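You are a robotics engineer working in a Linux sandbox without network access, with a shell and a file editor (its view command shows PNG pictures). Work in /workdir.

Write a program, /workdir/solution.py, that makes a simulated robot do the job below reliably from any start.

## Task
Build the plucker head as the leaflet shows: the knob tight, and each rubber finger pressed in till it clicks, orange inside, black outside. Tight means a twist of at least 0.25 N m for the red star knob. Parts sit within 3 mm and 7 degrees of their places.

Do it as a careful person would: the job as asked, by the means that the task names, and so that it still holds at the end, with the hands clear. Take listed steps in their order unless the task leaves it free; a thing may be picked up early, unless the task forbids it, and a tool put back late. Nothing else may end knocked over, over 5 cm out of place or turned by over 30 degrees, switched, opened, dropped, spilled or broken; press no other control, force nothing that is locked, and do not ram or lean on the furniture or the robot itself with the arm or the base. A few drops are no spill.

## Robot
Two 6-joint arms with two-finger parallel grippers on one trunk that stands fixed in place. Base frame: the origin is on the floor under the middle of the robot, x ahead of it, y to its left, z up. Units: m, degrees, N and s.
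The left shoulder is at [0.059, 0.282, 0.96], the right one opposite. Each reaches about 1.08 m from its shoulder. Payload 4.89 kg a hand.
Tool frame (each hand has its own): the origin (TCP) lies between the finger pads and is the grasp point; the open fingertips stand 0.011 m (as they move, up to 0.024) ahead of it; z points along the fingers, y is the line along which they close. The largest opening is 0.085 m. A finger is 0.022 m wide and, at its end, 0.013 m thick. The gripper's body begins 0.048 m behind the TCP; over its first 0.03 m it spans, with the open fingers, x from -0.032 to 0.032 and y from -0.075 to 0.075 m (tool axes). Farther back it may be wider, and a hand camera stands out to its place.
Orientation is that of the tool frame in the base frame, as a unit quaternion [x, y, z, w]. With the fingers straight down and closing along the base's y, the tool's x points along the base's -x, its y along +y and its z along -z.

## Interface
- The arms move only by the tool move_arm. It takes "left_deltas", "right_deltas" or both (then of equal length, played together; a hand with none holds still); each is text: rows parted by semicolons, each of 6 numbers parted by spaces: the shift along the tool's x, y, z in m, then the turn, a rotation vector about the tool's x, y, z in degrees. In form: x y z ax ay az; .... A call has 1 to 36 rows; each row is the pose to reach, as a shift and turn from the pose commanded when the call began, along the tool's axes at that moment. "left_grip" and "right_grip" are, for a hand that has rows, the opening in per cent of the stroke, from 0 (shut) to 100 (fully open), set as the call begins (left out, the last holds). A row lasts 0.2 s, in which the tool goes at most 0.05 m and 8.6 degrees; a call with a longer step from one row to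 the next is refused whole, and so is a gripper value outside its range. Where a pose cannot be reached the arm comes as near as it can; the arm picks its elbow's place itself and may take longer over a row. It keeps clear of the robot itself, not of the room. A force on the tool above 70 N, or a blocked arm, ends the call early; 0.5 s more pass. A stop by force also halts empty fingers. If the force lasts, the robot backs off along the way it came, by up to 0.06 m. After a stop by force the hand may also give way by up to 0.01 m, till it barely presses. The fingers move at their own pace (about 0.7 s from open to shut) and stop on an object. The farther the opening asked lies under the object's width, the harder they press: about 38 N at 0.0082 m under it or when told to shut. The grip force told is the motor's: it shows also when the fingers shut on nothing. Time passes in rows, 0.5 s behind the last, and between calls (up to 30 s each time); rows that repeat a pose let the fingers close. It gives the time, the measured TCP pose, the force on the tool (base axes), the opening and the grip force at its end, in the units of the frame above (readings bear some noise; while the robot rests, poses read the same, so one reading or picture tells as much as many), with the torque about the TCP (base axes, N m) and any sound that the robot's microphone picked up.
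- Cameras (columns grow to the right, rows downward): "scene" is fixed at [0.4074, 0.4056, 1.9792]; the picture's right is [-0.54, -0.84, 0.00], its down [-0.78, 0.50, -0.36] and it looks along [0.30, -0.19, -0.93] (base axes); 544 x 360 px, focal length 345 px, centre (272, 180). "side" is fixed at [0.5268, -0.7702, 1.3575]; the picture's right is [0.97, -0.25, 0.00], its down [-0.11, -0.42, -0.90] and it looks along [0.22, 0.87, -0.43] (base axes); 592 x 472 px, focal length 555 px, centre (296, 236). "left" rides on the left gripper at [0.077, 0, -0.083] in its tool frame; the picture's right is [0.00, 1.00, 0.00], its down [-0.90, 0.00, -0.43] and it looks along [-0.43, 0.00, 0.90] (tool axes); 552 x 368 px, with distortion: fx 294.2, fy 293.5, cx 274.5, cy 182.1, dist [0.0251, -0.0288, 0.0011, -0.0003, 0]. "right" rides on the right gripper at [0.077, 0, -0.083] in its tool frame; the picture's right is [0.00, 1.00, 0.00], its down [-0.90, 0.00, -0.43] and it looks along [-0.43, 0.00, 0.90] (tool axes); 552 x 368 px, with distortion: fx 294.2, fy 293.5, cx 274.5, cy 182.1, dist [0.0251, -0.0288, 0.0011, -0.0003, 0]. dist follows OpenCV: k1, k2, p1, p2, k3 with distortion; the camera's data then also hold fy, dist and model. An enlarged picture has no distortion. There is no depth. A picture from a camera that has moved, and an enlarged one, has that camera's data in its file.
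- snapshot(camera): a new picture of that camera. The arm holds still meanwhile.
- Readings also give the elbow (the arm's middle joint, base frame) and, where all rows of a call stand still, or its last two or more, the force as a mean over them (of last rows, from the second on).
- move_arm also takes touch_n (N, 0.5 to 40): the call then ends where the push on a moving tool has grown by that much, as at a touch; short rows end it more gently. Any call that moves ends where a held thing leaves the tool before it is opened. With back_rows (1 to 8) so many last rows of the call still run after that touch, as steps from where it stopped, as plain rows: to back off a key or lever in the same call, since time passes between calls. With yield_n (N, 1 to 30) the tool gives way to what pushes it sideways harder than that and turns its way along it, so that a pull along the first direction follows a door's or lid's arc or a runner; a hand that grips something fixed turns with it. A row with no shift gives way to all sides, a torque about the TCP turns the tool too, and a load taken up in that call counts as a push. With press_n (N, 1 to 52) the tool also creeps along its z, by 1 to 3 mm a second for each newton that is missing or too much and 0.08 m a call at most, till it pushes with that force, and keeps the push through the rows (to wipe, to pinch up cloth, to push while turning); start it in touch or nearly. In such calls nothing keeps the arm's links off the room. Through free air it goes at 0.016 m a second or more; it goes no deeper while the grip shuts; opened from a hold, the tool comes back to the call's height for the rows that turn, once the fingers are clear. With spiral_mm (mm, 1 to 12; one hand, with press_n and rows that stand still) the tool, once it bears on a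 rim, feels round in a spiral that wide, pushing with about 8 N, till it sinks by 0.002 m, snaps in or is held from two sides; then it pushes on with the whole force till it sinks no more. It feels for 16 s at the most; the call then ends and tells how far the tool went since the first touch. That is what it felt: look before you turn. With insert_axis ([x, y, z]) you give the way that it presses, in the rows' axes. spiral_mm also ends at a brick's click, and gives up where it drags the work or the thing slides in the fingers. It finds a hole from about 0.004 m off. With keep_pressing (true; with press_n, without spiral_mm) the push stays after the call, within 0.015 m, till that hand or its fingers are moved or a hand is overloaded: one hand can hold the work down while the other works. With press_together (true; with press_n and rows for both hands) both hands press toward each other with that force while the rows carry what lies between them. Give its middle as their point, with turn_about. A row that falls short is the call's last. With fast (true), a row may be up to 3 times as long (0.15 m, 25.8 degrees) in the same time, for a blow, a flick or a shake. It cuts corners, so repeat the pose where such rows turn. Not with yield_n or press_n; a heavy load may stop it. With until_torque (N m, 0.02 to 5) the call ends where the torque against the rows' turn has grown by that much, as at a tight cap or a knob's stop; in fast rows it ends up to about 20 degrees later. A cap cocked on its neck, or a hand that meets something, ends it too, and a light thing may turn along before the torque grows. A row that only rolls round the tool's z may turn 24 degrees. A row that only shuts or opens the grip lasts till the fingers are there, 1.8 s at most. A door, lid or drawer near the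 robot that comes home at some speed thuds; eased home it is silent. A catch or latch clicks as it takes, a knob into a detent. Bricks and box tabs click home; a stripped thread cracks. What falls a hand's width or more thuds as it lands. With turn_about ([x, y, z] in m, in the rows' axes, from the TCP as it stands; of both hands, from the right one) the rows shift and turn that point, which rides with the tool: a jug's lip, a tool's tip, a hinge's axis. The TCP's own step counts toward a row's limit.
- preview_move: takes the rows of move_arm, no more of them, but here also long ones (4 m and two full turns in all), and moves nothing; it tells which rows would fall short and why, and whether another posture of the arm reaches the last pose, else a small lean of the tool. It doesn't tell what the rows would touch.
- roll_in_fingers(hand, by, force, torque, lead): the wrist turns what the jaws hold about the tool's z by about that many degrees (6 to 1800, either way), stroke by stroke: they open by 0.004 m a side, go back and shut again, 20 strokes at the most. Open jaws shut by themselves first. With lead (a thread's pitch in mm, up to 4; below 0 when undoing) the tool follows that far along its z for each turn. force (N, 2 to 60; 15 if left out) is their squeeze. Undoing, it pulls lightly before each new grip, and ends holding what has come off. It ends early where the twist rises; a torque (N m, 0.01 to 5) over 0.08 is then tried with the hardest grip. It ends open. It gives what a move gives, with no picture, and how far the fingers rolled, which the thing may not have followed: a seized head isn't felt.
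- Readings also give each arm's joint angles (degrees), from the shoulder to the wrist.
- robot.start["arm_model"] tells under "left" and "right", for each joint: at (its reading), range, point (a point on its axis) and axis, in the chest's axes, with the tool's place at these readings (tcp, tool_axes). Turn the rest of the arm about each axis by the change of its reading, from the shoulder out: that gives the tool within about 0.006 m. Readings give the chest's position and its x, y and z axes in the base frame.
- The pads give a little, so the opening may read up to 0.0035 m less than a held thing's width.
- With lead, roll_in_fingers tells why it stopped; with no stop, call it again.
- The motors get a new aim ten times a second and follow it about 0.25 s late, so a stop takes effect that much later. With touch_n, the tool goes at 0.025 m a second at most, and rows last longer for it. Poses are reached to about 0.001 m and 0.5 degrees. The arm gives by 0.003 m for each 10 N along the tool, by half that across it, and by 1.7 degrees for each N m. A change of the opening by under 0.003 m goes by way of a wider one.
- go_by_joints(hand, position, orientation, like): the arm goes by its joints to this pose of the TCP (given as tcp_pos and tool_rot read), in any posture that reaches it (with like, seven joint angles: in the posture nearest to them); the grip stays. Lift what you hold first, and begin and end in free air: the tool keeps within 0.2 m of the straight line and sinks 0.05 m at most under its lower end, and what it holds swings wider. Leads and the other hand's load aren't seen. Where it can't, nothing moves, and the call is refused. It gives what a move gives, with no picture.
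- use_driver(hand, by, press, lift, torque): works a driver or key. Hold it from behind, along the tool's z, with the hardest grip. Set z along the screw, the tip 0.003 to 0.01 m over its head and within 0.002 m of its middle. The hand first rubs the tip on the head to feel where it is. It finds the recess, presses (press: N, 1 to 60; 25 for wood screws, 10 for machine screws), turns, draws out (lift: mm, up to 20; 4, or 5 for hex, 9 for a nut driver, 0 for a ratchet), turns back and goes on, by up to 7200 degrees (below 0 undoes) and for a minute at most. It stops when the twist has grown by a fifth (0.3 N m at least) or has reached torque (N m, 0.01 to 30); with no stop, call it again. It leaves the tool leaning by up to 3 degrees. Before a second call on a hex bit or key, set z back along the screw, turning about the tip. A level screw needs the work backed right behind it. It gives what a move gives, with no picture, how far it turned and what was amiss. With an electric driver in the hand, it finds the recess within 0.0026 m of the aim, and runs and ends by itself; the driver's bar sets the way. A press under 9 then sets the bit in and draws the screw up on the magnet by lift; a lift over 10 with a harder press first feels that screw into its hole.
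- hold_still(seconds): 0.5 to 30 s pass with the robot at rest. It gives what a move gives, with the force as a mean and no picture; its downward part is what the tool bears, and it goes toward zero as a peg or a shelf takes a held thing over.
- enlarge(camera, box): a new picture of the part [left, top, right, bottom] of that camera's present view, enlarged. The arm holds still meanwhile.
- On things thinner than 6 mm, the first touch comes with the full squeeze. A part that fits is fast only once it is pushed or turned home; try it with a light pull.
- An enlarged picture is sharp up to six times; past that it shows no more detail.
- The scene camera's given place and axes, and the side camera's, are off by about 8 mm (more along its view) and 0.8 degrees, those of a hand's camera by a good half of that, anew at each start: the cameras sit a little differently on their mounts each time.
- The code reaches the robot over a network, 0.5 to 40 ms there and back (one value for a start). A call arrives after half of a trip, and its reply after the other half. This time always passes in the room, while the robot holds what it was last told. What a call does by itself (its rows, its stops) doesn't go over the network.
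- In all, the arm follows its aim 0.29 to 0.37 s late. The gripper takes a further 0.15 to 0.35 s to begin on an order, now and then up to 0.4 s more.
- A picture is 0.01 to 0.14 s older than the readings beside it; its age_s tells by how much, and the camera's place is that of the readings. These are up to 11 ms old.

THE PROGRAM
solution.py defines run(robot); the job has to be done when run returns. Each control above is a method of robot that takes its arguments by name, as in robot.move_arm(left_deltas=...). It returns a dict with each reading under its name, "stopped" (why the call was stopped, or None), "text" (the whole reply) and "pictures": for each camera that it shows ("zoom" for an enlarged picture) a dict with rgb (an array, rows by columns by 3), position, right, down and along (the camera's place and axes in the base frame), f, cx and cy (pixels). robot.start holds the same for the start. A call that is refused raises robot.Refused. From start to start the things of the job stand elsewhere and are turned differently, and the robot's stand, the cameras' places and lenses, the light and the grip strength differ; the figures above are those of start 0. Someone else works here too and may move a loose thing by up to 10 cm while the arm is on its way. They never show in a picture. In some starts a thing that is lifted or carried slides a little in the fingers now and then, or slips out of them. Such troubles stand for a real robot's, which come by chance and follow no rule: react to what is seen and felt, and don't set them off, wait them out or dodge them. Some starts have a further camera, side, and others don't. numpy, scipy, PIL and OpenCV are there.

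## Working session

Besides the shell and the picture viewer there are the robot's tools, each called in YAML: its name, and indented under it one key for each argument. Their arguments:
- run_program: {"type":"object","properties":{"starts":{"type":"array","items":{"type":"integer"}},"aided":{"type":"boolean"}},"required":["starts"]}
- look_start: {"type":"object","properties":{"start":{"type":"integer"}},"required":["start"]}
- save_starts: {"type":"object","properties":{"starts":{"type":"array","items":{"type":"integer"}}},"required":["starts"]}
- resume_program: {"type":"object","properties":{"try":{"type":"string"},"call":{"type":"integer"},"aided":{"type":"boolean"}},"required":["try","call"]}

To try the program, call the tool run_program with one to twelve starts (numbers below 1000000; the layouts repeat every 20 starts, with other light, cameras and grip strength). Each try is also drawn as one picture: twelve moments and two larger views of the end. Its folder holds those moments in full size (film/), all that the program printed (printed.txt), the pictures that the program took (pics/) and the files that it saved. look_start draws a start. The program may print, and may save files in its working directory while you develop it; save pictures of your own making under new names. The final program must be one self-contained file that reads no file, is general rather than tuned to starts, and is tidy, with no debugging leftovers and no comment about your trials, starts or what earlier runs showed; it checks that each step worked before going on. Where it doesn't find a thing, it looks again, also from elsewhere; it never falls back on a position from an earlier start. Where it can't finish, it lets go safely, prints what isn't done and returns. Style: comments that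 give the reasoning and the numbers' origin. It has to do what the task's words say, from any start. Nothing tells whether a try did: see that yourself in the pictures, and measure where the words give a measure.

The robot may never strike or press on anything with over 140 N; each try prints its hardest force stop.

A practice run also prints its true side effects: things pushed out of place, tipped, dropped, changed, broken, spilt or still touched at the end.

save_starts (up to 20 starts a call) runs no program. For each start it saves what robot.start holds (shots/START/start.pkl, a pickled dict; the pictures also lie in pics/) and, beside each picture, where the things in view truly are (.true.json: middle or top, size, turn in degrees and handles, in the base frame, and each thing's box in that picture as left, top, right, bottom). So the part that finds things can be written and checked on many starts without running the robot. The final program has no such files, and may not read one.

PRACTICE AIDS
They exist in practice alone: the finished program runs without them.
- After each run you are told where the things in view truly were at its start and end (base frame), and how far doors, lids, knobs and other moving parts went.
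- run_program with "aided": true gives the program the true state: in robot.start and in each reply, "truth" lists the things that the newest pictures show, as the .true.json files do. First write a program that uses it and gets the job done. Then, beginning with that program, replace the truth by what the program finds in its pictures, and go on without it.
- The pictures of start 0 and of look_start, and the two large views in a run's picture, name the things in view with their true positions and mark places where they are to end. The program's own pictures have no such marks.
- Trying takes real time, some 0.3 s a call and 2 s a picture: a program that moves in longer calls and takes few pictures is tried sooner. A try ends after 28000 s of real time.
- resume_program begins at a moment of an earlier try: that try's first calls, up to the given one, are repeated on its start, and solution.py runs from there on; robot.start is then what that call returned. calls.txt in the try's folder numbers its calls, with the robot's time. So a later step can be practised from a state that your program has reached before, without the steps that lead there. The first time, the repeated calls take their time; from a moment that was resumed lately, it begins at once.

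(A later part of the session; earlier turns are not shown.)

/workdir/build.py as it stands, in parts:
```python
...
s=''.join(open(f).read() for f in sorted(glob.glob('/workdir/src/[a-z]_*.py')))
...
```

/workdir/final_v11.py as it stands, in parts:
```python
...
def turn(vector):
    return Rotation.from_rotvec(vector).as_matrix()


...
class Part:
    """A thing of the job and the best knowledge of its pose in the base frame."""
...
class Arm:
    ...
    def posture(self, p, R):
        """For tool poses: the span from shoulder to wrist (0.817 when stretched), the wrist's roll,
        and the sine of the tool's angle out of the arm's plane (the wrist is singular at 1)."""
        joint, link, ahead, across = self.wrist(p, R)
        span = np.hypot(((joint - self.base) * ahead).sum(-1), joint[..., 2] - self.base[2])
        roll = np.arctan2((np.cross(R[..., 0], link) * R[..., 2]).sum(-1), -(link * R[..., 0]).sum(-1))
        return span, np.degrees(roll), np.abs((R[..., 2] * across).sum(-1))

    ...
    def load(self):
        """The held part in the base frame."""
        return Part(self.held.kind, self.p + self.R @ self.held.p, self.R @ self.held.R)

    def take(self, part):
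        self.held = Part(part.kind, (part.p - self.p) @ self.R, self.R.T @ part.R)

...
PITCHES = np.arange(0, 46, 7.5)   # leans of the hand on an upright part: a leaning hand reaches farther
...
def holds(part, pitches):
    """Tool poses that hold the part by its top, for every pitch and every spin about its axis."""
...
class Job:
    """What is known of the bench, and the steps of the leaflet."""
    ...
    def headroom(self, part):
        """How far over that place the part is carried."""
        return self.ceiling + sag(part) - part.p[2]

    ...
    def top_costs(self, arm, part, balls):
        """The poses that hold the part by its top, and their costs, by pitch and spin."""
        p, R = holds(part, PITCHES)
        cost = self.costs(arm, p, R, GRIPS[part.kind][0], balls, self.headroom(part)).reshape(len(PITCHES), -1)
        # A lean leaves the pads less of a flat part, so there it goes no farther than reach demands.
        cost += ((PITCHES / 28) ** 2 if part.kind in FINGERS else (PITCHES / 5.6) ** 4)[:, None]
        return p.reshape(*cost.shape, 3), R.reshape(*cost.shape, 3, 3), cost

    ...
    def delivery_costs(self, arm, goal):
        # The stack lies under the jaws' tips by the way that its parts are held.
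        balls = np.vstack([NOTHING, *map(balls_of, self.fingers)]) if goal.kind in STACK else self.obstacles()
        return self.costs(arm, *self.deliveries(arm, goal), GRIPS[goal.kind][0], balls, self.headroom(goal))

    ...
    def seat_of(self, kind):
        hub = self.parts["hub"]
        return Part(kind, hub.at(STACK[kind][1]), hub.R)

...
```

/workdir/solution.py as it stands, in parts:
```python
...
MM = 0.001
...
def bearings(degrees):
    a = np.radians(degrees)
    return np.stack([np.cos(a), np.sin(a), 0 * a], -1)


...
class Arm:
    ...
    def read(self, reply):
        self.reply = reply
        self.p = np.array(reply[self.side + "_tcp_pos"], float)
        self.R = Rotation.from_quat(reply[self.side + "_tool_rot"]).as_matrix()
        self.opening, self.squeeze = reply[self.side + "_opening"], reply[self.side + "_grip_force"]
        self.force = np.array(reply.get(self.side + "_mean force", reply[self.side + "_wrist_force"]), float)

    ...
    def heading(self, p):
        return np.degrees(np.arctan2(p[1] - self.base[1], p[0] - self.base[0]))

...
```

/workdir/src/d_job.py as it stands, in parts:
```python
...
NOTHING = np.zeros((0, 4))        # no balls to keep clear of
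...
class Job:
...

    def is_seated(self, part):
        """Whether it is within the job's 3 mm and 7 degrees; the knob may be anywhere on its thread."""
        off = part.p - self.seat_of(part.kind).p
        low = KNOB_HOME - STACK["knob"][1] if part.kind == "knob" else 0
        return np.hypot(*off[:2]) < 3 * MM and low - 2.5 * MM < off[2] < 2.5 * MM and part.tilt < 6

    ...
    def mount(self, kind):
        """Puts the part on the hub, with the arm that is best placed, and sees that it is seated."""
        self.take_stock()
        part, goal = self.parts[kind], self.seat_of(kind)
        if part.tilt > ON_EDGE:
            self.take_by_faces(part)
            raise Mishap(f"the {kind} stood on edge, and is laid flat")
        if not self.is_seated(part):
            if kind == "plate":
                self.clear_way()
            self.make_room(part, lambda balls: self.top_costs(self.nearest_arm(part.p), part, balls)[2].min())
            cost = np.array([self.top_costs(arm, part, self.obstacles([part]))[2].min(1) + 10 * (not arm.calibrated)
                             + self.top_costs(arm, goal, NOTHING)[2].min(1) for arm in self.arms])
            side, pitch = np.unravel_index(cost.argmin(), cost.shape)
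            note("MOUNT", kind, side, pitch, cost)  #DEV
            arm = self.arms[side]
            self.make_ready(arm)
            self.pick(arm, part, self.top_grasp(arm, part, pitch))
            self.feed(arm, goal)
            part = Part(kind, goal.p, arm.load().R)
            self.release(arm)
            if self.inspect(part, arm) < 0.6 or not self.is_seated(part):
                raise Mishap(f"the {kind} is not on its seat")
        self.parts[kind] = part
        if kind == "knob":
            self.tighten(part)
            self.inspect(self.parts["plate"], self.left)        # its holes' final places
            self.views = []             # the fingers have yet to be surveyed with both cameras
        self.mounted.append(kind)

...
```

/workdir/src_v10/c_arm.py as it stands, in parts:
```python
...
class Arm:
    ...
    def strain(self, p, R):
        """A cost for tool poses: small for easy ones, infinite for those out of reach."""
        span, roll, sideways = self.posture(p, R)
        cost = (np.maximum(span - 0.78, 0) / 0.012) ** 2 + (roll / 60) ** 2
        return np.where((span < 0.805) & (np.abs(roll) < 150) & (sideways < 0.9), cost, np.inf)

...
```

View /workdir/pics/m577.png

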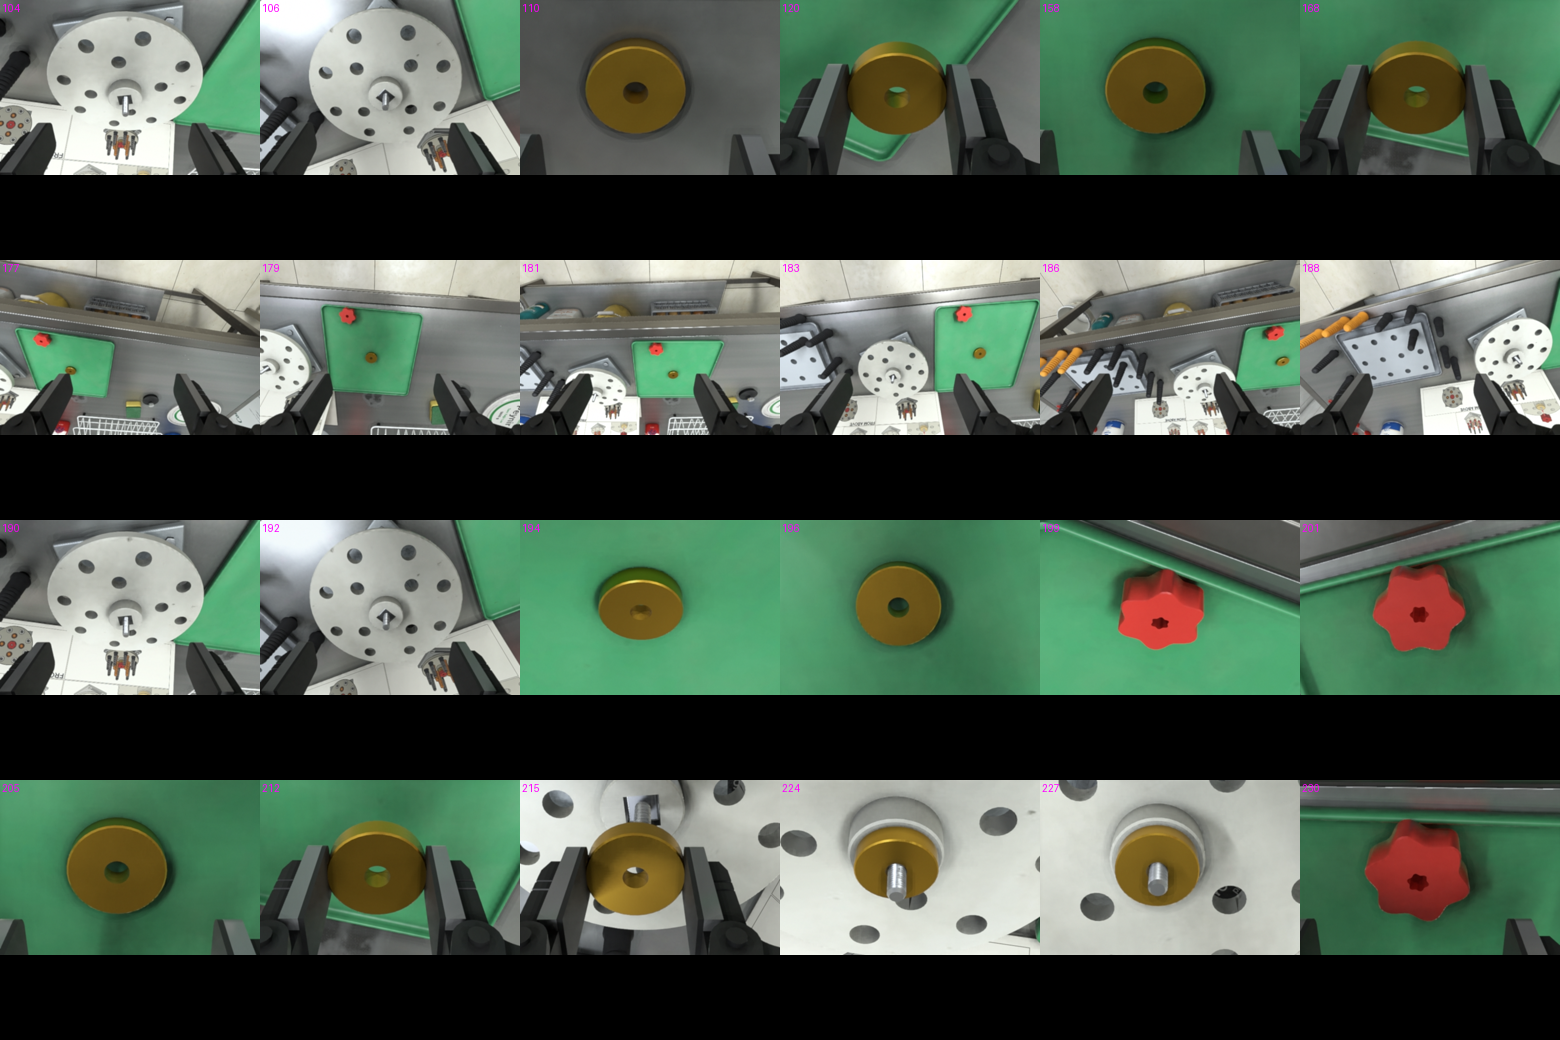

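```bash
cd /workdir; sed -n 60,146p src/c_arm.py; sed -n 78,118p src/d_job.py; cat build.py; ls shots | head -30 | tr '\n' ' '
```

```text
def sag(part):
    """Extra room under a carried part: a finger can slide 30 mm before it leaves the pads."""
    return 20 * MM if part.kind in FINGERS else 0


def between(start, end, step, degrees):
    """Evenly spaced poses after start, up to end."""
    (p0, R0), (p1, R1) = start, end
    vector = Rotation.from_matrix(R0.T @ R1).as_rotvec()
    count = int(max(np.linalg.norm(p1 - p0) / step, np.degrees(np.linalg.norm(vector)) / degrees)) + 1
    return [(p0 + (p1 - p0) * k / count, R0 @ turn(vector * k / count)) for k in range(1, count + 1)]


class Arm:
    """One arm with its hand and camera. held is the part in the jaws, in the tool frame."""

    def __init__(self, robot, side):
        self.robot, self.side = robot, side
        self.sign = 1 if side == "left" else -1
        # The point on the arm's first axis at shoulder height, from the arm model.
        self.base = np.array(robot.start["chest position"]) + [0.06, 0.42 * self.sign, 0]
        self.held, self.taken_at = None, None
        self.read(robot.start)
        self.camera = robot.start["pictures"][side]
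        self.eye = (np.array(self.camera["position"]) - self.p) @ self.R
        self.sight = self.R.T @ np.array([self.camera[key] for key in ("right", "down", "along")]).T
        self.camera_error, self.calibrated = np.zeros(6), False

    def read(self, reply):
        self.reply = reply
        self.p = np.array(reply[self.side + "_tcp_pos"], float)
        self.R = Rotation.from_quat(reply[self.side + "_tool_rot"]).as_matrix()
        self.opening, self.squeeze = reply[self.side + "_opening"], reply[self.side + "_grip_force"]
        self.force = np.array(reply.get(self.side + "_mean force", reply[self.side + "_wrist_force"]), float)

    def wrist(self, p, R):
        """For tool poses: the middle wrist joint, the direction of the link from there to the last
        one, and the level directions along and across the arm's plane.

        From the arm model: the last wrist joint is 0.242 behind the TCP and 0.1 from the middle
        one, and the arm's plane passes 0.134 beside the base axis."""
        last = p - 0.242 * R[..., 2]
        x, y = last[..., 0] - self.base[0], last[..., 1] - self.base[1]
        heading = np.degrees(np.arctan2(y, x) + self.sign * np.arcsin(np.minimum(0.134 / np.hypot(x, y), 1)))
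        link = unit(np.cross(R[..., 2], bearings(heading + 90)))
        return last - 0.1 * link, link, bearings(heading), bearings(heading + 90)

    def posture(self, p, R):
        """For tool poses: the span from shoulder to wrist (0.817 when stretched), the wrist's roll,
        and the sine of the tool's angle out of the arm's plane (the wrist is singular at 1)."""
        joint, link, ahead, across = self.wrist(p, R)
        span = np.hypot(((joint - self.base) * ahead).sum(-1), joint[..., 2] - self.base[2])
        roll = np.arctan2((np.cross(R[..., 0], link) * R[..., 2]).sum(-1), -(link * R[..., 0]).sum(-1))
        return span, np.degrees(roll), np.abs((R[..., 2] * across).sum(-1))

    def links(self, p, R):
        """For tool poses: points on the wrist and on the forearm, which ends 0.127 beside it.
        They come low when the hand leans away from the robot."""
        joint, link, ahead, across = self.wrist(p, R)
        end = joint + 0.127 * self.sign * across
        return np.stack([joint + 0.05 * link, joint, (joint + end) / 2, end, end - 0.06 * ahead], -2)

    def balls(self, p, R, opening):
        """Hand and wrist at that tool pose as balls, for keeping the other arm clear of them."""
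        boxes, lattice = hand_boxes(opening), np.indices((3, 3, 3)).reshape(3, -1).T / 2
        hand = p + (boxes[:, :1] + lattice * np.diff(boxes, axis=1)).reshape(-1, 3) @ R.T
        return np.vstack([np.c_[points, np.full(len(points), radius)]
                          for points, radius in ((hand, 0), (self.links(p, R), LINK))])

    def clearance(self, p, R, opening, balls):
        """For tool poses: the least gap from hand or wrist to the balls."""
        gap = gaps(self.links(p, R), balls).min(1) - LINK
        balls = balls[np.linalg.norm(balls[:, :3] - p.mean(0), axis=1) < 0.3]
        local = (balls[:, :3] - p[:, None]) @ R
        for low, high in hand_boxes(opening):
            outside = np.maximum(np.maximum(low - local, local - high), 0)
            gap = np.minimum(gap, (np.linalg.norm(outside, axis=-1) - balls[:, 3]).min(1, initial=1))
        return gap

    def strain(self, p, R):
        """A cost for tool poses: small for easy ones, infinite for those out of reach."""
        span, roll, sideways = self.posture(p, R)
        cost = (np.maximum(span - 0.78, 0) / 0.012) ** 2 + (roll / 60) ** 2
        return np.where((span < 0.805) & (np.abs(roll) < 150) & (sideways < 0.9), cost, np.inf)

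    def heading(self, p):

    def __init__(self, robot):
        self.robot = robot
        self.left, self.right = self.arms = Arm(robot, "left"), Arm(robot, "right")
        self.views, self.surveys = [], 0      # pictures of the last survey; none once they are out of date
        self.parts = {}                       # all but the fingers, wherever they are
        self.mounted = []
        self.fingers, self.seated = [], []    # loose ones, and those in the plate
        self.tray_rim = NOTHING
        self.footprints = np.zeros((0, 2))    # where things were seen to stand: between them there is bench
        self.misses = []                      # tool poses at which a grasp has failed

    # ---- moving about ------------------------------------------------------------------------
    @property
    def ceiling(self):
        """A height 13 mm over everything on the job's part of the bench."""
        tops = [finger.at(HEIGHT[finger.kind])[2] for finger in self.fingers + self.seated]
        return max([TABLE + 0.11] + tops) + 13 * MM

    def headroom(self, part):
        """How far over that place the part is carried."""
        return self.ceiling + sag(part) - part.p[2]

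    def park(self, arm):
        """Takes the hand to its own side in front of the bench, out of the other's way and sight."""
        p = np.array([0.45, 0.55 * arm.sign, TABLE + 0.31])
        if np.linalg.norm(arm.p - p) > 0.03:
            arm.travel(p, leaning(0), self.ceiling)

    def other(self, arm):
        return self.right if arm is self.left else self.left

    def look_from(self, arm, target, radius, distance, *sides):
        """One picture from each side, given as (slant, bearing)."""
        self.park(self.other(arm))
        return [arm.look_from(target, radius, distance, *side, self.ceiling) for side in sides]

    def nearest_arm(self, p):
        return min((arm for arm in self.arms if arm.calibrated or arm is self.left),
                   key=lambda arm: np.linalg.norm(p - arm.base))

import glob,sys,re
final=len(sys.argv)>1 and sys.argv[1]=='final'
s=''.join(open(f).read() for f in sorted(glob.glob('/workdir/src/[a-z]_*.py')))
if final:
    s=re.sub(r'#DEVBEGIN.*?#DEVEND\n','',s,flags=re.S)
    s=''.join(l for l in s.splitlines(True) if not l.rstrip().endswith('#DEV'))
compile(s,'solution.py','exec');open('/workdir/solution.py','w').write(s);print(len(s.splitlines()),'lines')
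0 1 10 11 12 13 14 15 16 17 18 19 2 3 321 4 5 6 7 8 9 
```

```bash
cd /workdir; python3 - <<'E'
import pickle, numpy as np, importlib.util
spec=importlib.util.spec_from_file_location('s','final_v11.py'); s=importlib.util.module_from_spec(spec); spec.loader.exec_module(s)
class R: pass
r=R(); r.start=pickle.load(open('shots/17/start.pkl','rb'))
job=s.Job(r); arm=job.left
print(s.TABLE, r.start['chest position'])
hub=s.Part('hub',np.array([0.905,0.212,s.TABLE])); job.parts['hub']=hub
for kind in s.STACK:
    goal=job.seat_of(kind)
    p,Rr,c=job.top_costs(arm,goal,s.NOTHING)
    print(kind, np.round(c.min(1),1))
    for k in range(3):
        sp=arm.posture(p[k]+job.headroom(goal)*s.UP,Rr[k])[0]
        print('   pitch',s.PITCHES[k],'span',sp.min().round(4),sp.max().round(4), 'at best', sp[c[k].argmin()].round(4))
goal=job.seat_of('washer')
p,Rr,c=job.top_costs(arm,goal,s.NOTHING)
for k in (0,1):
  b=c[k].argmin()
  for tilt in (0,1,2,3,4,6,-2,-4):
    arm.p,arm.R=p[k,b],Rr[k,b]
    w=s.Part('washer',goal.p,s.turn(arm.R[:,1]*np.radians(tilt))@goal.R)
    arm.take(w)
    print(k,tilt,job.delivery_costs(arm,goal).min().round(1))
E
```

```text
0.84 [0.0002, -0.0001, 0.9598]
ring [       inf 3.2000e+00 5.1500e+01 2.6060e+02 8.2360e+02 2.0108e+03
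 4.1696e+03]
   pitch 0.0 span 0.8056 0.8056 at best 0.8056
   pitch 7.5 span 0.7707 0.8408 at best 0.7709
   pitch 15.0 span 0.7366 0.8758 at best 0.737
plate [       inf 3.2000e+00 5.1500e+01 2.6060e+02 8.2360e+02 2.0108e+03
 4.1696e+03]
   pitch 0.0 span 0.811 0.811 at best 0.811
   pitch 7.5 span 0.7761 0.8462 at best 0.7763
   pitch 15.0 span 0.7419 0.8811 at best 0.7422
washer [       inf 3.2000e+00 5.1500e+01 2.6060e+02 8.2360e+02 2.0108e+03
 4.1696e+03]
   pitch 0.0 span 0.8058 0.8058 at best 0.8058
   pitch 7.5 span 0.7707 0.8413 at best 0.7708
   pitch 15.0 span 0.7363 0.8765 at best 0.7367
knob [       inf 3.2000e+00 5.1500e+01 2.6060e+02 8.2360e+02 2.0108e+03
 4.1696e+03]
   pitch 0.0 span 0.8077 0.8077 at best 0.8077
   pitch 7.5 span 0.773 0.8427 at best 0.7732
   pitch 15.0 span 0.7391 0.8775 at best 0.7395
0 0 inf
0 1 3.0
0 2 1.7
0 3 0.8
0 4 0.2
0 6 0.0
0 -2 6.3
0 -4 5.2
1 0 0.0
1 1 0.0
1 2 0.0
1 3 0.0
1 4 0.0
1 6 0.0
1 -2 0.0
1 -4 0.8
```

```bash
cd /workdir; grep -l "cannot reach" runs/*/printed.txt | tr '\n' ' '; echo; grep -h "cannot reach" runs/*/printed.txt | sort | uniq -c | sort -rn | head; echo; cat runs/06[23467]_*/printed.txt | cut -c1-80 | sort | uniq -c | sort -rn | head -20; sed -n 700,866p src/d_job.py
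```

```text
runs/034_start17/printed.txt runs/035_start17/printed.txt runs/042_start117/printed.txt runs/049_start321/printed.txt runs/055_start317/printed.txt runs/055_start320/printed.txt runs/055_start325/printed.txt runs/067_start577/printed.txt 
      4 the left arm cannot reach the place of the orange part
      3 the right arm cannot reach the place of the orange part
      2 the left arm cannot reach the place of the washer part
      2 the left arm cannot reach the place of the black part

     53 The plucker head is built.
      9 the washer part is out of reach
      4 the ring part is not where it was seen
      3 the plate part left the left hand
      3 the black finger slides in the jaws
      2 the left arm cannot reach the place of the washer part
      2 the jaws did not close on the washer part alone
      2 the black part left the left hand
      2 something came up with the washer part
      1 the orange part left the right hand
      1 the jaws did not close on the knob part alone
      1 Giving up after 10 tries. Not done: washer, knob, 4 orange finger(s), 8 black fi

    # ---- steps 6 and 7: the fingers ----------------------------------------------------------
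    def free_holes(self, colour):
        plate = self.parts["plate"]
        holes = [Part(colour, plate.at(HEIGHT["plate"] - STUB) + plate.R @ middle) for middle in hole_middles(colour)]
        return [hole for hole in holes if all(np.linalg.norm(hole.p - finger.p) > 0.01 for finger in self.seated)]

    def meeting(self, giver, taker, pitch):
        """The cheapest way for the two hands to meet at the giver's finger: the cost, the giver's tool
        pose, and the taker's in the finger's frame."""
        spots = {(self.parts["hub"].p[0] - 0.08, -0.05): 0, (0.66, 0.0): 3}     # over the bench if both reach there
        options = []
        for spot, height, rise, bearing in itertools.product(spots, (0.09, 0.16), (35, 50, 65, 80), (60, 90, 120)):
            axis = np.cos(np.radians(rise)) * bearings(bearing * taker.sign) + np.sin(np.radians(rise)) * UP
            finger = Part(giver.held.kind, np.r_[spot, self.ceiling + height] - 0.045 * axis, swing(UP, axis))
            R = finger.R @ SPINS @ giver.held.R.T
            p = finger.p - R @ giver.held.p
            # The giver comes from its own side, which keeps the wrists apart. To point back at the
            # robot, it would have to pass through its full stretch.
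            giving = giver.strain(p, R) + 20 * np.maximum(0.3 + R[:, 1, 2] * giver.sign, 0)
            giving[(R[:, 0, 2] < 0) | (p[:, 2] - giver.depth(p, R) < self.ceiling)] = np.inf
            k = giving.argmin()
            q, Q = holds(finger, [pitch])
            gap = taker.clearance(q, Q, GRIPS[finger.kind][0] + SPARE, giver.balls(p[k], R[k], SHANK_WIDTH))
            taking = np.maximum(taker.strain(q, Q), taker.strain(q + 0.06 * axis, Q)) \
                + (np.maximum(25 * MM - gap, 0) / (4 * MM)) ** 2
            j = taking.argmin()
            hold = R[k] @ giver.held.R
            options.append((giving[k] + taking[j] + spots[spot] + 20 * (height - 0.09),
                            (p[k], R[k]), ((q[j] - finger.p) @ hold, hold.T @ Q[j])))
        return min(options, key=lambda option: option[0])

    def hand_over(self, giver, taker, pitch):
        """Passes a finger that is held by its shank to the other hand, which takes it by its top."""
        cost, pose, (hold_p, hold_R) = self.meeting(giver, taker, pitch)
        note("handover cost", round(cost, 1), pose[0], pose[1][:, 2], pose[1] @ giver.held.axis)  #DEV
        if cost > CONTACT:
            giver.taken_at = self.open_place(giver)
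            raise Mishap("the second hand has no room at the finger, which is laid down for a better hold")
        giver.travel(*pose, self.ceiling)
        giver.measure_load(self.fingers + self.seated)
        finger = giver.load()
        p, R, width = finger.p + finger.R @ hold_p, finger.R @ hold_R, GRIPS[finger.kind][0]
        try:
            taker.travel(p + 0.06 * finger.axis, R, self.ceiling, width + SPARE)
            taker.settle(p + 0.04 * finger.axis, R)
            show(taker.look(finger.middle, 0.07), [finger])  #DEV
            taker.settle(p, R, touch=6)
            taker.set_jaws(0)
            if abs(taker.opening - width) > 4 * MM:
                raise Mishap("the second hand missed the finger")
        except Mishap:
            taker.set_jaws(width + SPARE)
            taker.move((taker.p + 0.06 * finger.axis, taker.R))
            self.park(taker)
            raise
        taker.take(finger)
        taker.taken_at = None
        giver.set_jaws(SHANK_WIDTH + 20 * MM)
        giver.settle(giver.p - 0.08 * giver.R[:, 2], giver.R)
        self.park(giver)
        taker.measure_load(self.fingers + self.seated)

    def fetch(self, arm, finger, pitch):
        """Gets the finger into the arm's hand, held by its top with the pitch of that number."""
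        if finger.tilt < UPRIGHT:
            self.pick(arm, finger, self.top_grasp(arm, finger, pitch))
            arm.taken_at = None
        else:
            giver = self.other(arm)
            self.pick(giver, finger, self.side_grasp(giver, finger, self.obstacles([finger])))
            self.hand_over(giver, arm, PITCHES[pitch])

    def fetch_costs(self, finger, balls):
        """By arm and pitch: the cost of fetching the finger from among the balls."""
        if finger.tilt < UPRIGHT:
            return np.array([self.top_costs(arm, finger, balls)[2].min(1) for arm in self.arms])
        return np.array([self.side_grasp(self.other(arm), finger, balls)[0] + (PITCHES / 20) ** 2
                         for arm in self.arms])

    def set_aside(self, finger):
        """Stands the finger on a free place."""
        cost = self.fetch_costs(finger, self.obstacles([finger])) + [[0], [10 * (not self.right.calibrated)]]
        side, pitch = np.unravel_index(cost.argmin(), cost.shape)
        arm = self.arms[side]
        self.make_ready(arm if finger.tilt < UPRIGHT else self.right)
        note("ASIDE", finger, arm.side, PITCHES[pitch], cost.min())  #DEV
        self.fetch(arm, finger, pitch)
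        self.stand(arm, arm)

    def make_room(self, part, cost_among, radius=0.15):
        """Sets aside a finger, within the radius, that leaves a hand no room at the part; returns
        whether there was one."""
        def cost_without(*fingers):
            return cost_among(self.obstacles([part, *fingers]))

        away = {finger: np.linalg.norm(finger.middle - part.middle) for finger in self.fingers if finger is not part}
        near = [finger for finger in away if away[finger] < radius]
        if not near or not cost_without() > cost_without(*near) + CONTACT / 2:
            return False
        self.set_aside(min(near, key=lambda finger: cost_without(finger) + 20 * away[finger]))
        return True

    def choose(self, colour):
        """The next finger of that colour, its hole, the arm that inserts it, that hand's pitch, and the
        other hand's pitch if that has to bring the finger within reach first.

        Fingers are shared out over the holes at the least total cost, rated as if all other holes
        were full. The pair that would then be hardest goes first, while there is still room; a
        finger that is hemmed in by loose ones waits till they are gone, and one that has fallen on
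        the plate goes before all."""
        holes = self.free_holes(colour)
        fingers = [finger for finger in self.fingers if finger.kind == colour]
        placing = np.array([[self.top_costs(arm, hole, self.obstacles([hole], holes))[2].min(1) for arm in self.arms]
                            for hole in holes])

        def totals(direct):             # by finger, hole, arm and pitch
            relayed = direct[:, ::-1].min(2, keepdims=True) + RELAY
            return np.minimum(np.minimum(direct, relayed)[:, None] + placing, 500)

        alone = totals(np.array([self.fetch_costs(finger, self.obstacles(self.fingers, holes)) for finger in fingers]))
        direct = np.array([self.fetch_costs(finger, self.obstacles([finger], holes)) for finger in fingers])
        now = totals(direct)
        urgency = np.where(now.min((2, 3)) < 500, 3 * alone.min((2, 3)) - 2 * now.min((2, 3)), -np.inf)
        urgency += [[1000 * (lowest(finger) > TABLE + 0.04)] for finger in fingers]
        pairs = list(zip(*optimize.linear_sum_assignment(alone.min((2, 3)))))
        note("pairs", [(int(f), int(h), round(float(alone[f, h].min()), 1), round(float(now[f, h].min()), 1)) for f, h in pairs])  #DEV
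        f, h = max(pairs, key=urgency.__getitem__)
        arm, pitch = np.unravel_index(now[f, h].argmin(), now[f, h].shape)
        first_pitch = direct[f, 1 - arm].argmin() if direct[f, 1 - arm].min() + RELAY < direct[f, arm, pitch] else None
        return fingers[f], holes[h], self.arms[arm], pitch, first_pitch

    def insert(self, arm, hole, pitch):
        """Presses the held finger in till it clicks; each new try feels wider and presses harder.
        Only the click counts: a finger that is jammed askew in its hole also resists a light pull."""
        for newtons, radius in ((20, 3), (26, 5), (32, 7)):
            self.hover(arm, hole, STUB + 6 * MM, self.carry(arm, hole))
            arm.feel_in(newtons, radius)
            note("fed", arm.load(), (arm.load().p - hole.p) * 1e3, arm.heard("snap", "click"))  #DEV
            if arm.heard("snap", "click"):
                self.seated.append(hole)
                self.release(arm)
                return
            if "it sank" in str(arm.reply["stopped"]) and arm.load().p[2] < hole.p[2] + STUB / 3:
                self.release(arm)       # it is held askew and bears on its collar; let go, it stands up in the hole
                self.fetch(arm, hole.copy(), pitch)
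        raise Mishap(f"the {hole.kind} finger does not click in")

    def fit_finger(self, colour):
        """Fetches and inserts one finger of that colour, after setting aside any that hem it in."""
        self.make_ready(self.right)
        for _ in range(4):
            self.take_stock()
            if not any(finger.kind == colour for finger in self.fingers):
                raise Mishap(f"no {colour} finger is to be seen")
            finger, hole, arm, pitch, first_pitch = self.choose(colour)
            if not self.make_room(finger, lambda balls: self.fetch_costs(finger, balls).min()):
                break
        else:
            raise Mishap(f"there is no room at the {colour} finger")
        note("CHOICE", finger, "->", hole, arm.side, PITCHES[pitch], first_pitch)  #DEV
        if first_pitch is not None:
            self.fetch(self.other(arm), finger, first_pitch)
            finger = self.stand(self.other(arm), arm)
        self.fetch(arm, finger, pitch)
        self.insert(arm, hole, pitch)
```

```bash
cd /workdir; sed -n 169,302p src/c_arm.py; python3 - <<'E'
import pickle, numpy as np, importlib.util, json, glob
spec=importlib.util.spec_from_file_location('s','final_v11.py'); s=importlib.util.module_from_spec(spec); spec.loader.exec_module(s)
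class R: pass
for n in range(20):
    r=R(); r.start=pickle.load(open(f'shots/{n}/start.pkl','rb'))
    job=s.Job(r)
    t=None
    for f in glob.glob(f'shots/{n}/pics/*.true.json')+glob.glob(f'shots/{n}/*.true.json'):
        j=json.load(open(f)); L=j if isinstance(j,list) else j.get('things',j)
        for o in L:
            if 'hub' in json.dumps(o): t=o
    m=t.get('middle') or t.get('top')
    knob=s.Part('knob',np.array([m[0],m[1],s.TABLE+0.095]))
    p,Rr=s.holds(knob,[0])
    print(n,m,[ (a.posture(p,Rr)[0].min().round(4), a.strain(p,Rr).min().round(1)) for a in job.arms])
E
```

```text
    def order(self, control, **arguments):
        """Uses one of the robot's controls; a refusal is a mishap."""
        try:
            return getattr(self.robot, control)(**arguments)
        except self.robot.Refused as refusal:
            raise Mishap(f"{control} was refused: {refusal}") from refusal

    def call(self, rows, opening=None, **options):
        """One move_arm call. Returns whether it was stopped."""
        options[self.side + "_deltas"] = "; ".join(" ".join(f"{value:.5f}" for value in row) for row in rows)
        if opening is not None:
            options[self.side + "_grip"] = float(np.clip(100 * opening / STROKE, 0, 100))
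        self.read(self.order("move_arm", **options))
        trace(self, len(rows), {k: v for k, v in options.items() if "deltas" not in k})  #DEV
        self.check_load()
        return bool(self.reply["stopped"])

    def check_load(self):
        """No part is thinner than 8 mm, so jaws that are nearer together than that have lost it."""
        if self.held is not None and (self.opening < 6 * MM or "left the" in str(self.reply["stopped"])):
            kind, self.held = self.held.kind, None
            raise Mishap(f"the {kind} part left the {self.side} hand")

    def set_jaws(self, opening):
        if opening:
            self.held = None
        self.call([STILL], opening)

    def move(self, *poses, opening=None, step=None, touch=None):
        """Straight lines through the poses, in rows just under move_arm's limits of 50 mm and 8.6
        degrees. With touch (N), returns whether a touch ended the move."""
        step, path = step or (8 if touch else 45) * MM, []
        for pose in poses:
            path += between(path[-1] if path else (self.p, self.R), pose, step, 8.2)
        path.append(path[-1])           # a still row, so that the next picture is taken at rest
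        options = dict(touch_n=touch) if touch else {}
        for first in range(0, len(path), 36):
            # Rows count from the commanded pose, which the reading matches to 1 mm and 0.5 degrees.
            # A later call therefore begins by repeating the last pose, to take up that difference.
            rows = [np.r_[(p - self.p) @ self.R, Rotation.from_matrix(self.R.T @ R).as_rotvec(degrees=True)]
                    for p, R in path[first:first + 36]]
            if np.linalg.norm(rows[0][:3]) > 49 * MM or np.linalg.norm(rows[0][3:]) > 8.5:
                return self.move(*path[first:], opening=opening, step=step, touch=touch)
            if self.call(rows, opening, **options):
                if touch:
                    return True
                raise Mishap(f"the {self.side} arm was stopped: {self.reply['stopped']}")
        return False

    def rise(self, ceiling):
        """Straight up, till hand and load are over the ceiling height."""
        height = ceiling + self.depth(self.p, self.R)
        if self.p[2] < height - 1 * MM:
            self.move((np.r_[self.p[:2], height], self.R))

    def is_at(self, p, R, distance, degrees):
        return np.linalg.norm(self.p - p) < distance \
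            and Rotation.from_matrix(self.R.T @ R).magnitude() < np.radians(degrees)

    def settle(self, p, R, touch=None):
        """Goes to the pose, and once more if the first move ended off it."""
        for _ in range(2):
            if self.move((p, R), touch=touch):
                raise Mishap(f"the {self.side} hand met something on its way")
            if self.is_at(p, R, 0.9 * MM, 0.5):
                return
        if not self.is_at(p, R, 4 * MM, 3):
            raise Mishap(f"the {self.side} arm does not reach its aim")

    def travel(self, p, R, ceiling, opening=None):
        """Up, across with everything over the ceiling height, and down to the pose."""
        self.rise(ceiling)              # the jaws keep their width till they are clear
        stops = [(self.p, self.R), (p, R)]
        if abs(self.posture(p, R)[1] - self.posture(self.p, self.R)[1]) > 120:      # turn by way of zero roll
            middle = (self.p + p) / 2
            stops.insert(1, (middle, about_z(self.heading(middle)) @ leaning(20)))

        def raised(pose):
            return pose[0] + UP * max(0, ceiling + self.depth(*pose) - pose[0][2]), pose[1]

        stops = [raised(pose) for pose in stops]
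        path = [pose for leg in zip(stops, stops[1:]) for pose in between(*leg, 42 * MM, 8)]
        self.move(*map(raised, path), opening=opening)
        if not self.is_at(p, R, 5 * MM, 3):
            self.move((p, R))
        if not self.is_at(p, R, 10 * MM, 5):
            raise Mishap(f"the {self.side} arm falls short of its aim")

    def look(self, target=None, radius=None):
        """A picture of a ball round the target, or of all that the camera sees."""
        height, width = self.camera["rgb"].shape[:2]
        half, middle = np.array([width, height]) / 2, np.array([width, height]) / 2
        if target is not None:
            seen = ((target - self.p) @ self.R - self.eye) @ self.sight
            half = half * np.clip(radius / seen[2] * self.camera["f"] / half[1], 1 / 6, 1)
            middle = np.clip(seen[:2] / seen[2] * self.camera["f"] + [self.camera["cx"], self.camera["cy"]],
                             half, 2 * middle - half)
        box = [int(round(value)) for value in np.r_[middle - half, middle + half]]
        picture = self.order("enlarge", camera=self.side, box=box)["pictures"]["zoom"]
        view = View(picture, self.p, self.R, self.opening, self.camera_error)
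        keep(view, self, picture)  #DEV
        return view

    def look_at(self, part, fingers):
        """A close picture of the part. Those other fingers are blanked out that may cover it, and
        those of its own colour, against which no edge shows."""
        view = self.look(part.middle, RADIUS.get(part.kind, 55 * MM) + 15 * MM)
        for finger in fingers:
            nearer = np.linalg.norm(finger.middle - view.eye) < np.linalg.norm(part.middle - view.eye)
            if finger is not part and (nearer or finger.kind == part.kind):
                hide(finger, [view])
        return view

    def look_from(self, target, radius, distance, slant, bearing, ceiling):
        """Looks at the target with about that slant from the vertical and that bearing from the arm's
        own heading; flatter, straighter or from farther off as far as reach and ceiling demand."""
        own_slant = angle_between(self.sight[:, 2], UP)
        choices = []
        for flatter in range(0, 75 - slant, 5):
            for straighter in (0, 0.25, 0.5, 0.75, 1):
                R = about_z(self.heading(target) + bearing * (1 - straighter)) @ leaning(slant + flatter - own_slant)
                farther = np.arange(0, 0.35, 0.02)
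                p = target - (self.sight[:, 2] * (distance + farther[:, None]) + self.eye) @ R.T
                good = np.isfinite(self.strain(p, R)) & (self.posture(p, R)[0] < 0.795) \
                    & (p[:, 2] - self.depth(p, R) > ceiling)
                if good.any():
                    k = good.argmax()
                    choices.append((flatter / 10 + straighter * abs(bearing) / 20 + farther[k] / 0.05, p[k], R))
        if not choices:
            raise Mishap(f"the {self.side} camera cannot be brought to bear")
        _, p, R = min(choices, key=lambda choice: choice[0])
        self.travel(p, R, ceiling, None if self.held else STROKE)
        return self.look(target, radius) if radius else self.look()
Traceback (most recent call last):
  File "<stdin>", line 13, in <module>
TypeError: 'NoneType' object is not subscriptable
```

```bash
cd /workdir; ls shots/3 shots/3/pics; python3 - <<'E'
import pickle, numpy as np, importlib.util
spec=importlib.util.spec_from_file_location('s','final_v11.py'); s=importlib.util.module_from_spec(spec); spec.loader.exec_module(s)
class R: pass
r=R(); r.start=pickle.load(open('shots/17/start.pkl','rb')); job=s.Job(r)
hubs=[(.814,.19),(.73,.073),(.806,.169),(.74,-.028),(.757,.173),(.779,.113),(.731,.08),(.79,.1),(.795,.002),(.798,.119),(.704,-.01),(.838,.138),(.758,.092),(.819,.093),(.816,.154),(.784,.104),(.84,.114),(.905,.212),(.747,.07),(.747,.02)]
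for n,m in enumerate(hubs):
    knob=s.Part('knob',np.array([m[0],m[1],s.TABLE+0.095]))
    p,Rr=s.holds(knob,[0])
    print(n,m,[ (float(a.posture(p,Rr)[0].min().round(4)), float(a.strain(p,Rr).min().round(1)), int(a.strain(p,Rr).argmin())) for a in job.arms])
E
```

```text
shots/3:
pics
start.pkl

shots/3/pics:
000_left.json
000_left.png
000_left.true.json
000_right.json
000_right.png
000_right.true.json
000_scene.json
000_scene.png
000_scene.true.json
000_side.json
000_side.png
000_side.true.json
0 (0.814, 0.19) [(0.7201, 0.0, 47), (0.8951, inf, 0)]
1 (0.73, 0.073) [(0.688, 0.0, 46), (0.7618, 0.0, 4)]
2 (0.806, 0.169) [(0.719, 0.0, 47), (0.8763, inf, 0)]
3 (0.74, -0.028) [(0.7449, 0.0, 45), (0.717, 0.0, 3)]
4 (0.757, 0.173) [(0.6737, 0.0, 47), (0.8421, inf, 0)]
5 (0.779, 0.113) [(0.7139, 0.0, 46), (0.8226, inf, 0)]
6 (0.731, 0.08) [(0.6858, 0.0, 46), (0.7666, 0.0, 4)]
7 (0.79, 0.1) [(0.7285, 0.0, 46), (0.8238, inf, 0)]
8 (0.795, 0.002) [(0.7749, 0.0, 45), (0.7769, 0.0, 3)]
9 (0.798, 0.119) [(0.7284, 0.0, 46), (0.8408, inf, 0)]
10 (0.704, -0.01) [(0.7068, 0.0, 45), (0.6965, 0.0, 3)]
11 (0.838, 0.138) [(0.7576, 0.0, 47), (0.883, inf, 0)]
12 (0.758, 0.092) [(0.7038, 0.0, 46), (0.7943, 1.4, 4)]
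13 (0.819, 0.093) [(0.7566, 0.0, 46), (0.843, inf, 0)]
14 (0.816, 0.154) [(0.7326, 0.0, 47), (0.875, inf, 0)]
15 (0.784, 0.104) [(0.7217, 0.0, 46), (0.8214, inf, 0)]
16 (0.84, 0.114) [(0.7675, 0.0, 46), (0.8712, inf, 0)]
17 (0.905, 0.212) [(0.7986, 2.4, 47), (0.9781, inf, 0)]
18 (0.747, 0.07) [(0.7036, 0.0, 46), (0.7734, 0.0, 4)]
19 (0.747, 0.02) [(0.7265, 0.0, 45), (0.7465, 0.0, 3)]
```

```bash
cd /workdir; cp -r src src_v11; python3 - <<'E'
f='src/d_job.py'; s=open(f).read()
old='''                             + self.top_costs(arm, goal, NOTHING)[2].min(1) for arm in self.arms])
'''
new='''                             + self.seat_costs(arm, goal) for arm in self.arms])
'''
assert s.count(old)==1; s=s.replace(old,new)
old='''    def is_seated(self, part):
'''
new='''    def seat_costs(self, arm, seat):
        """By pitch: the cost of holding a part on its seat. A part can sit some millimetres off in the
        jaws, so this keeps 8 mm of reach to spare."""
        farther = Part(seat.kind, seat.p + 8 * MM * bearings(arm.heading(seat.p)), seat.R)
        return self.top_costs(arm, farther, NOTHING)[2].min(1)

    def is_seated(self, part):
'''
assert s.count(old)==1; s=s.replace(old,new)
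open(f,'w').write(s)
E
python3 build.py final; python3 dev/lint.py; diff final_v11.py solution.py; cp solution.py final_v12.py
python3 - <<'E'
import pickle, numpy as np, importlib.util
spec=importlib.util.spec_from_file_location('s','/workdir/solution.py'); s=importlib.util.module_from_spec(spec); spec.loader.exec_module(s)
class R: pass
r=R(); r.start=pickle.load(open('/workdir/shots/17/start.pkl','rb')); job=s.Job(r)
for m in [(.795,.002),(.84,.114),(.838,.138),(.895,.212),(.902,.212),(.905,.212)]:
    job.parts['hub']=s.Part('hub',np.array([m[0],m[1],s.TABLE]))
    print(m,[np.round(job.seat_costs(job.left,job.seat_of(k))[:2],1).tolist() for k in s.STACK])
E
```

```text
1775 lines
unused def run
no doc __init__ 12
no doc __init__ 10
no doc __init__ 9
1477a1478,1483
>     def seat_costs(self, arm, seat):
>         """By pitch: the cost of holding a part on its seat. A part can sit some millimetres off in the
>         jaws, so this keeps 8 mm of reach to spare."""
>         farther = Part(seat.kind, seat.p + 8 * MM * bearings(arm.heading(seat.p)), seat.R)
>         return self.top_costs(arm, farther, NOTHING)[2].min(1)
> 
1532c1538
<                              + self.top_costs(arm, goal, NOTHING)[2].min(1) for arm in self.arms])
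---
>                              + self.seat_costs(arm, goal) for arm in self.arms])
(0.795, 0.002) [[0.6, 3.2], [1.6, 3.2], [0.7, 3.2], [1.0, 3.2]]
(0.84, 0.114) [[0.0, 3.2], [0.4, 3.2], [0.0, 3.2], [0.1, 3.2]]
(0.838, 0.138) [[0.0, 3.2], [0.0, 3.2], [0.0, 3.2], [0.0, 3.2]]
(0.895, 0.212) [[4.0, 3.2], [inf, 3.2], [4.1, 3.2], [inf, 3.2]]
(0.902, 0.212) [[inf, 3.2], [inf, 3.2], [inf, 3.2], [inf, 3.2]]
(0.905, 0.212) [[inf, 3.2], [inf, 3.3], [inf, 3.2], [inf, 3.2]]
```

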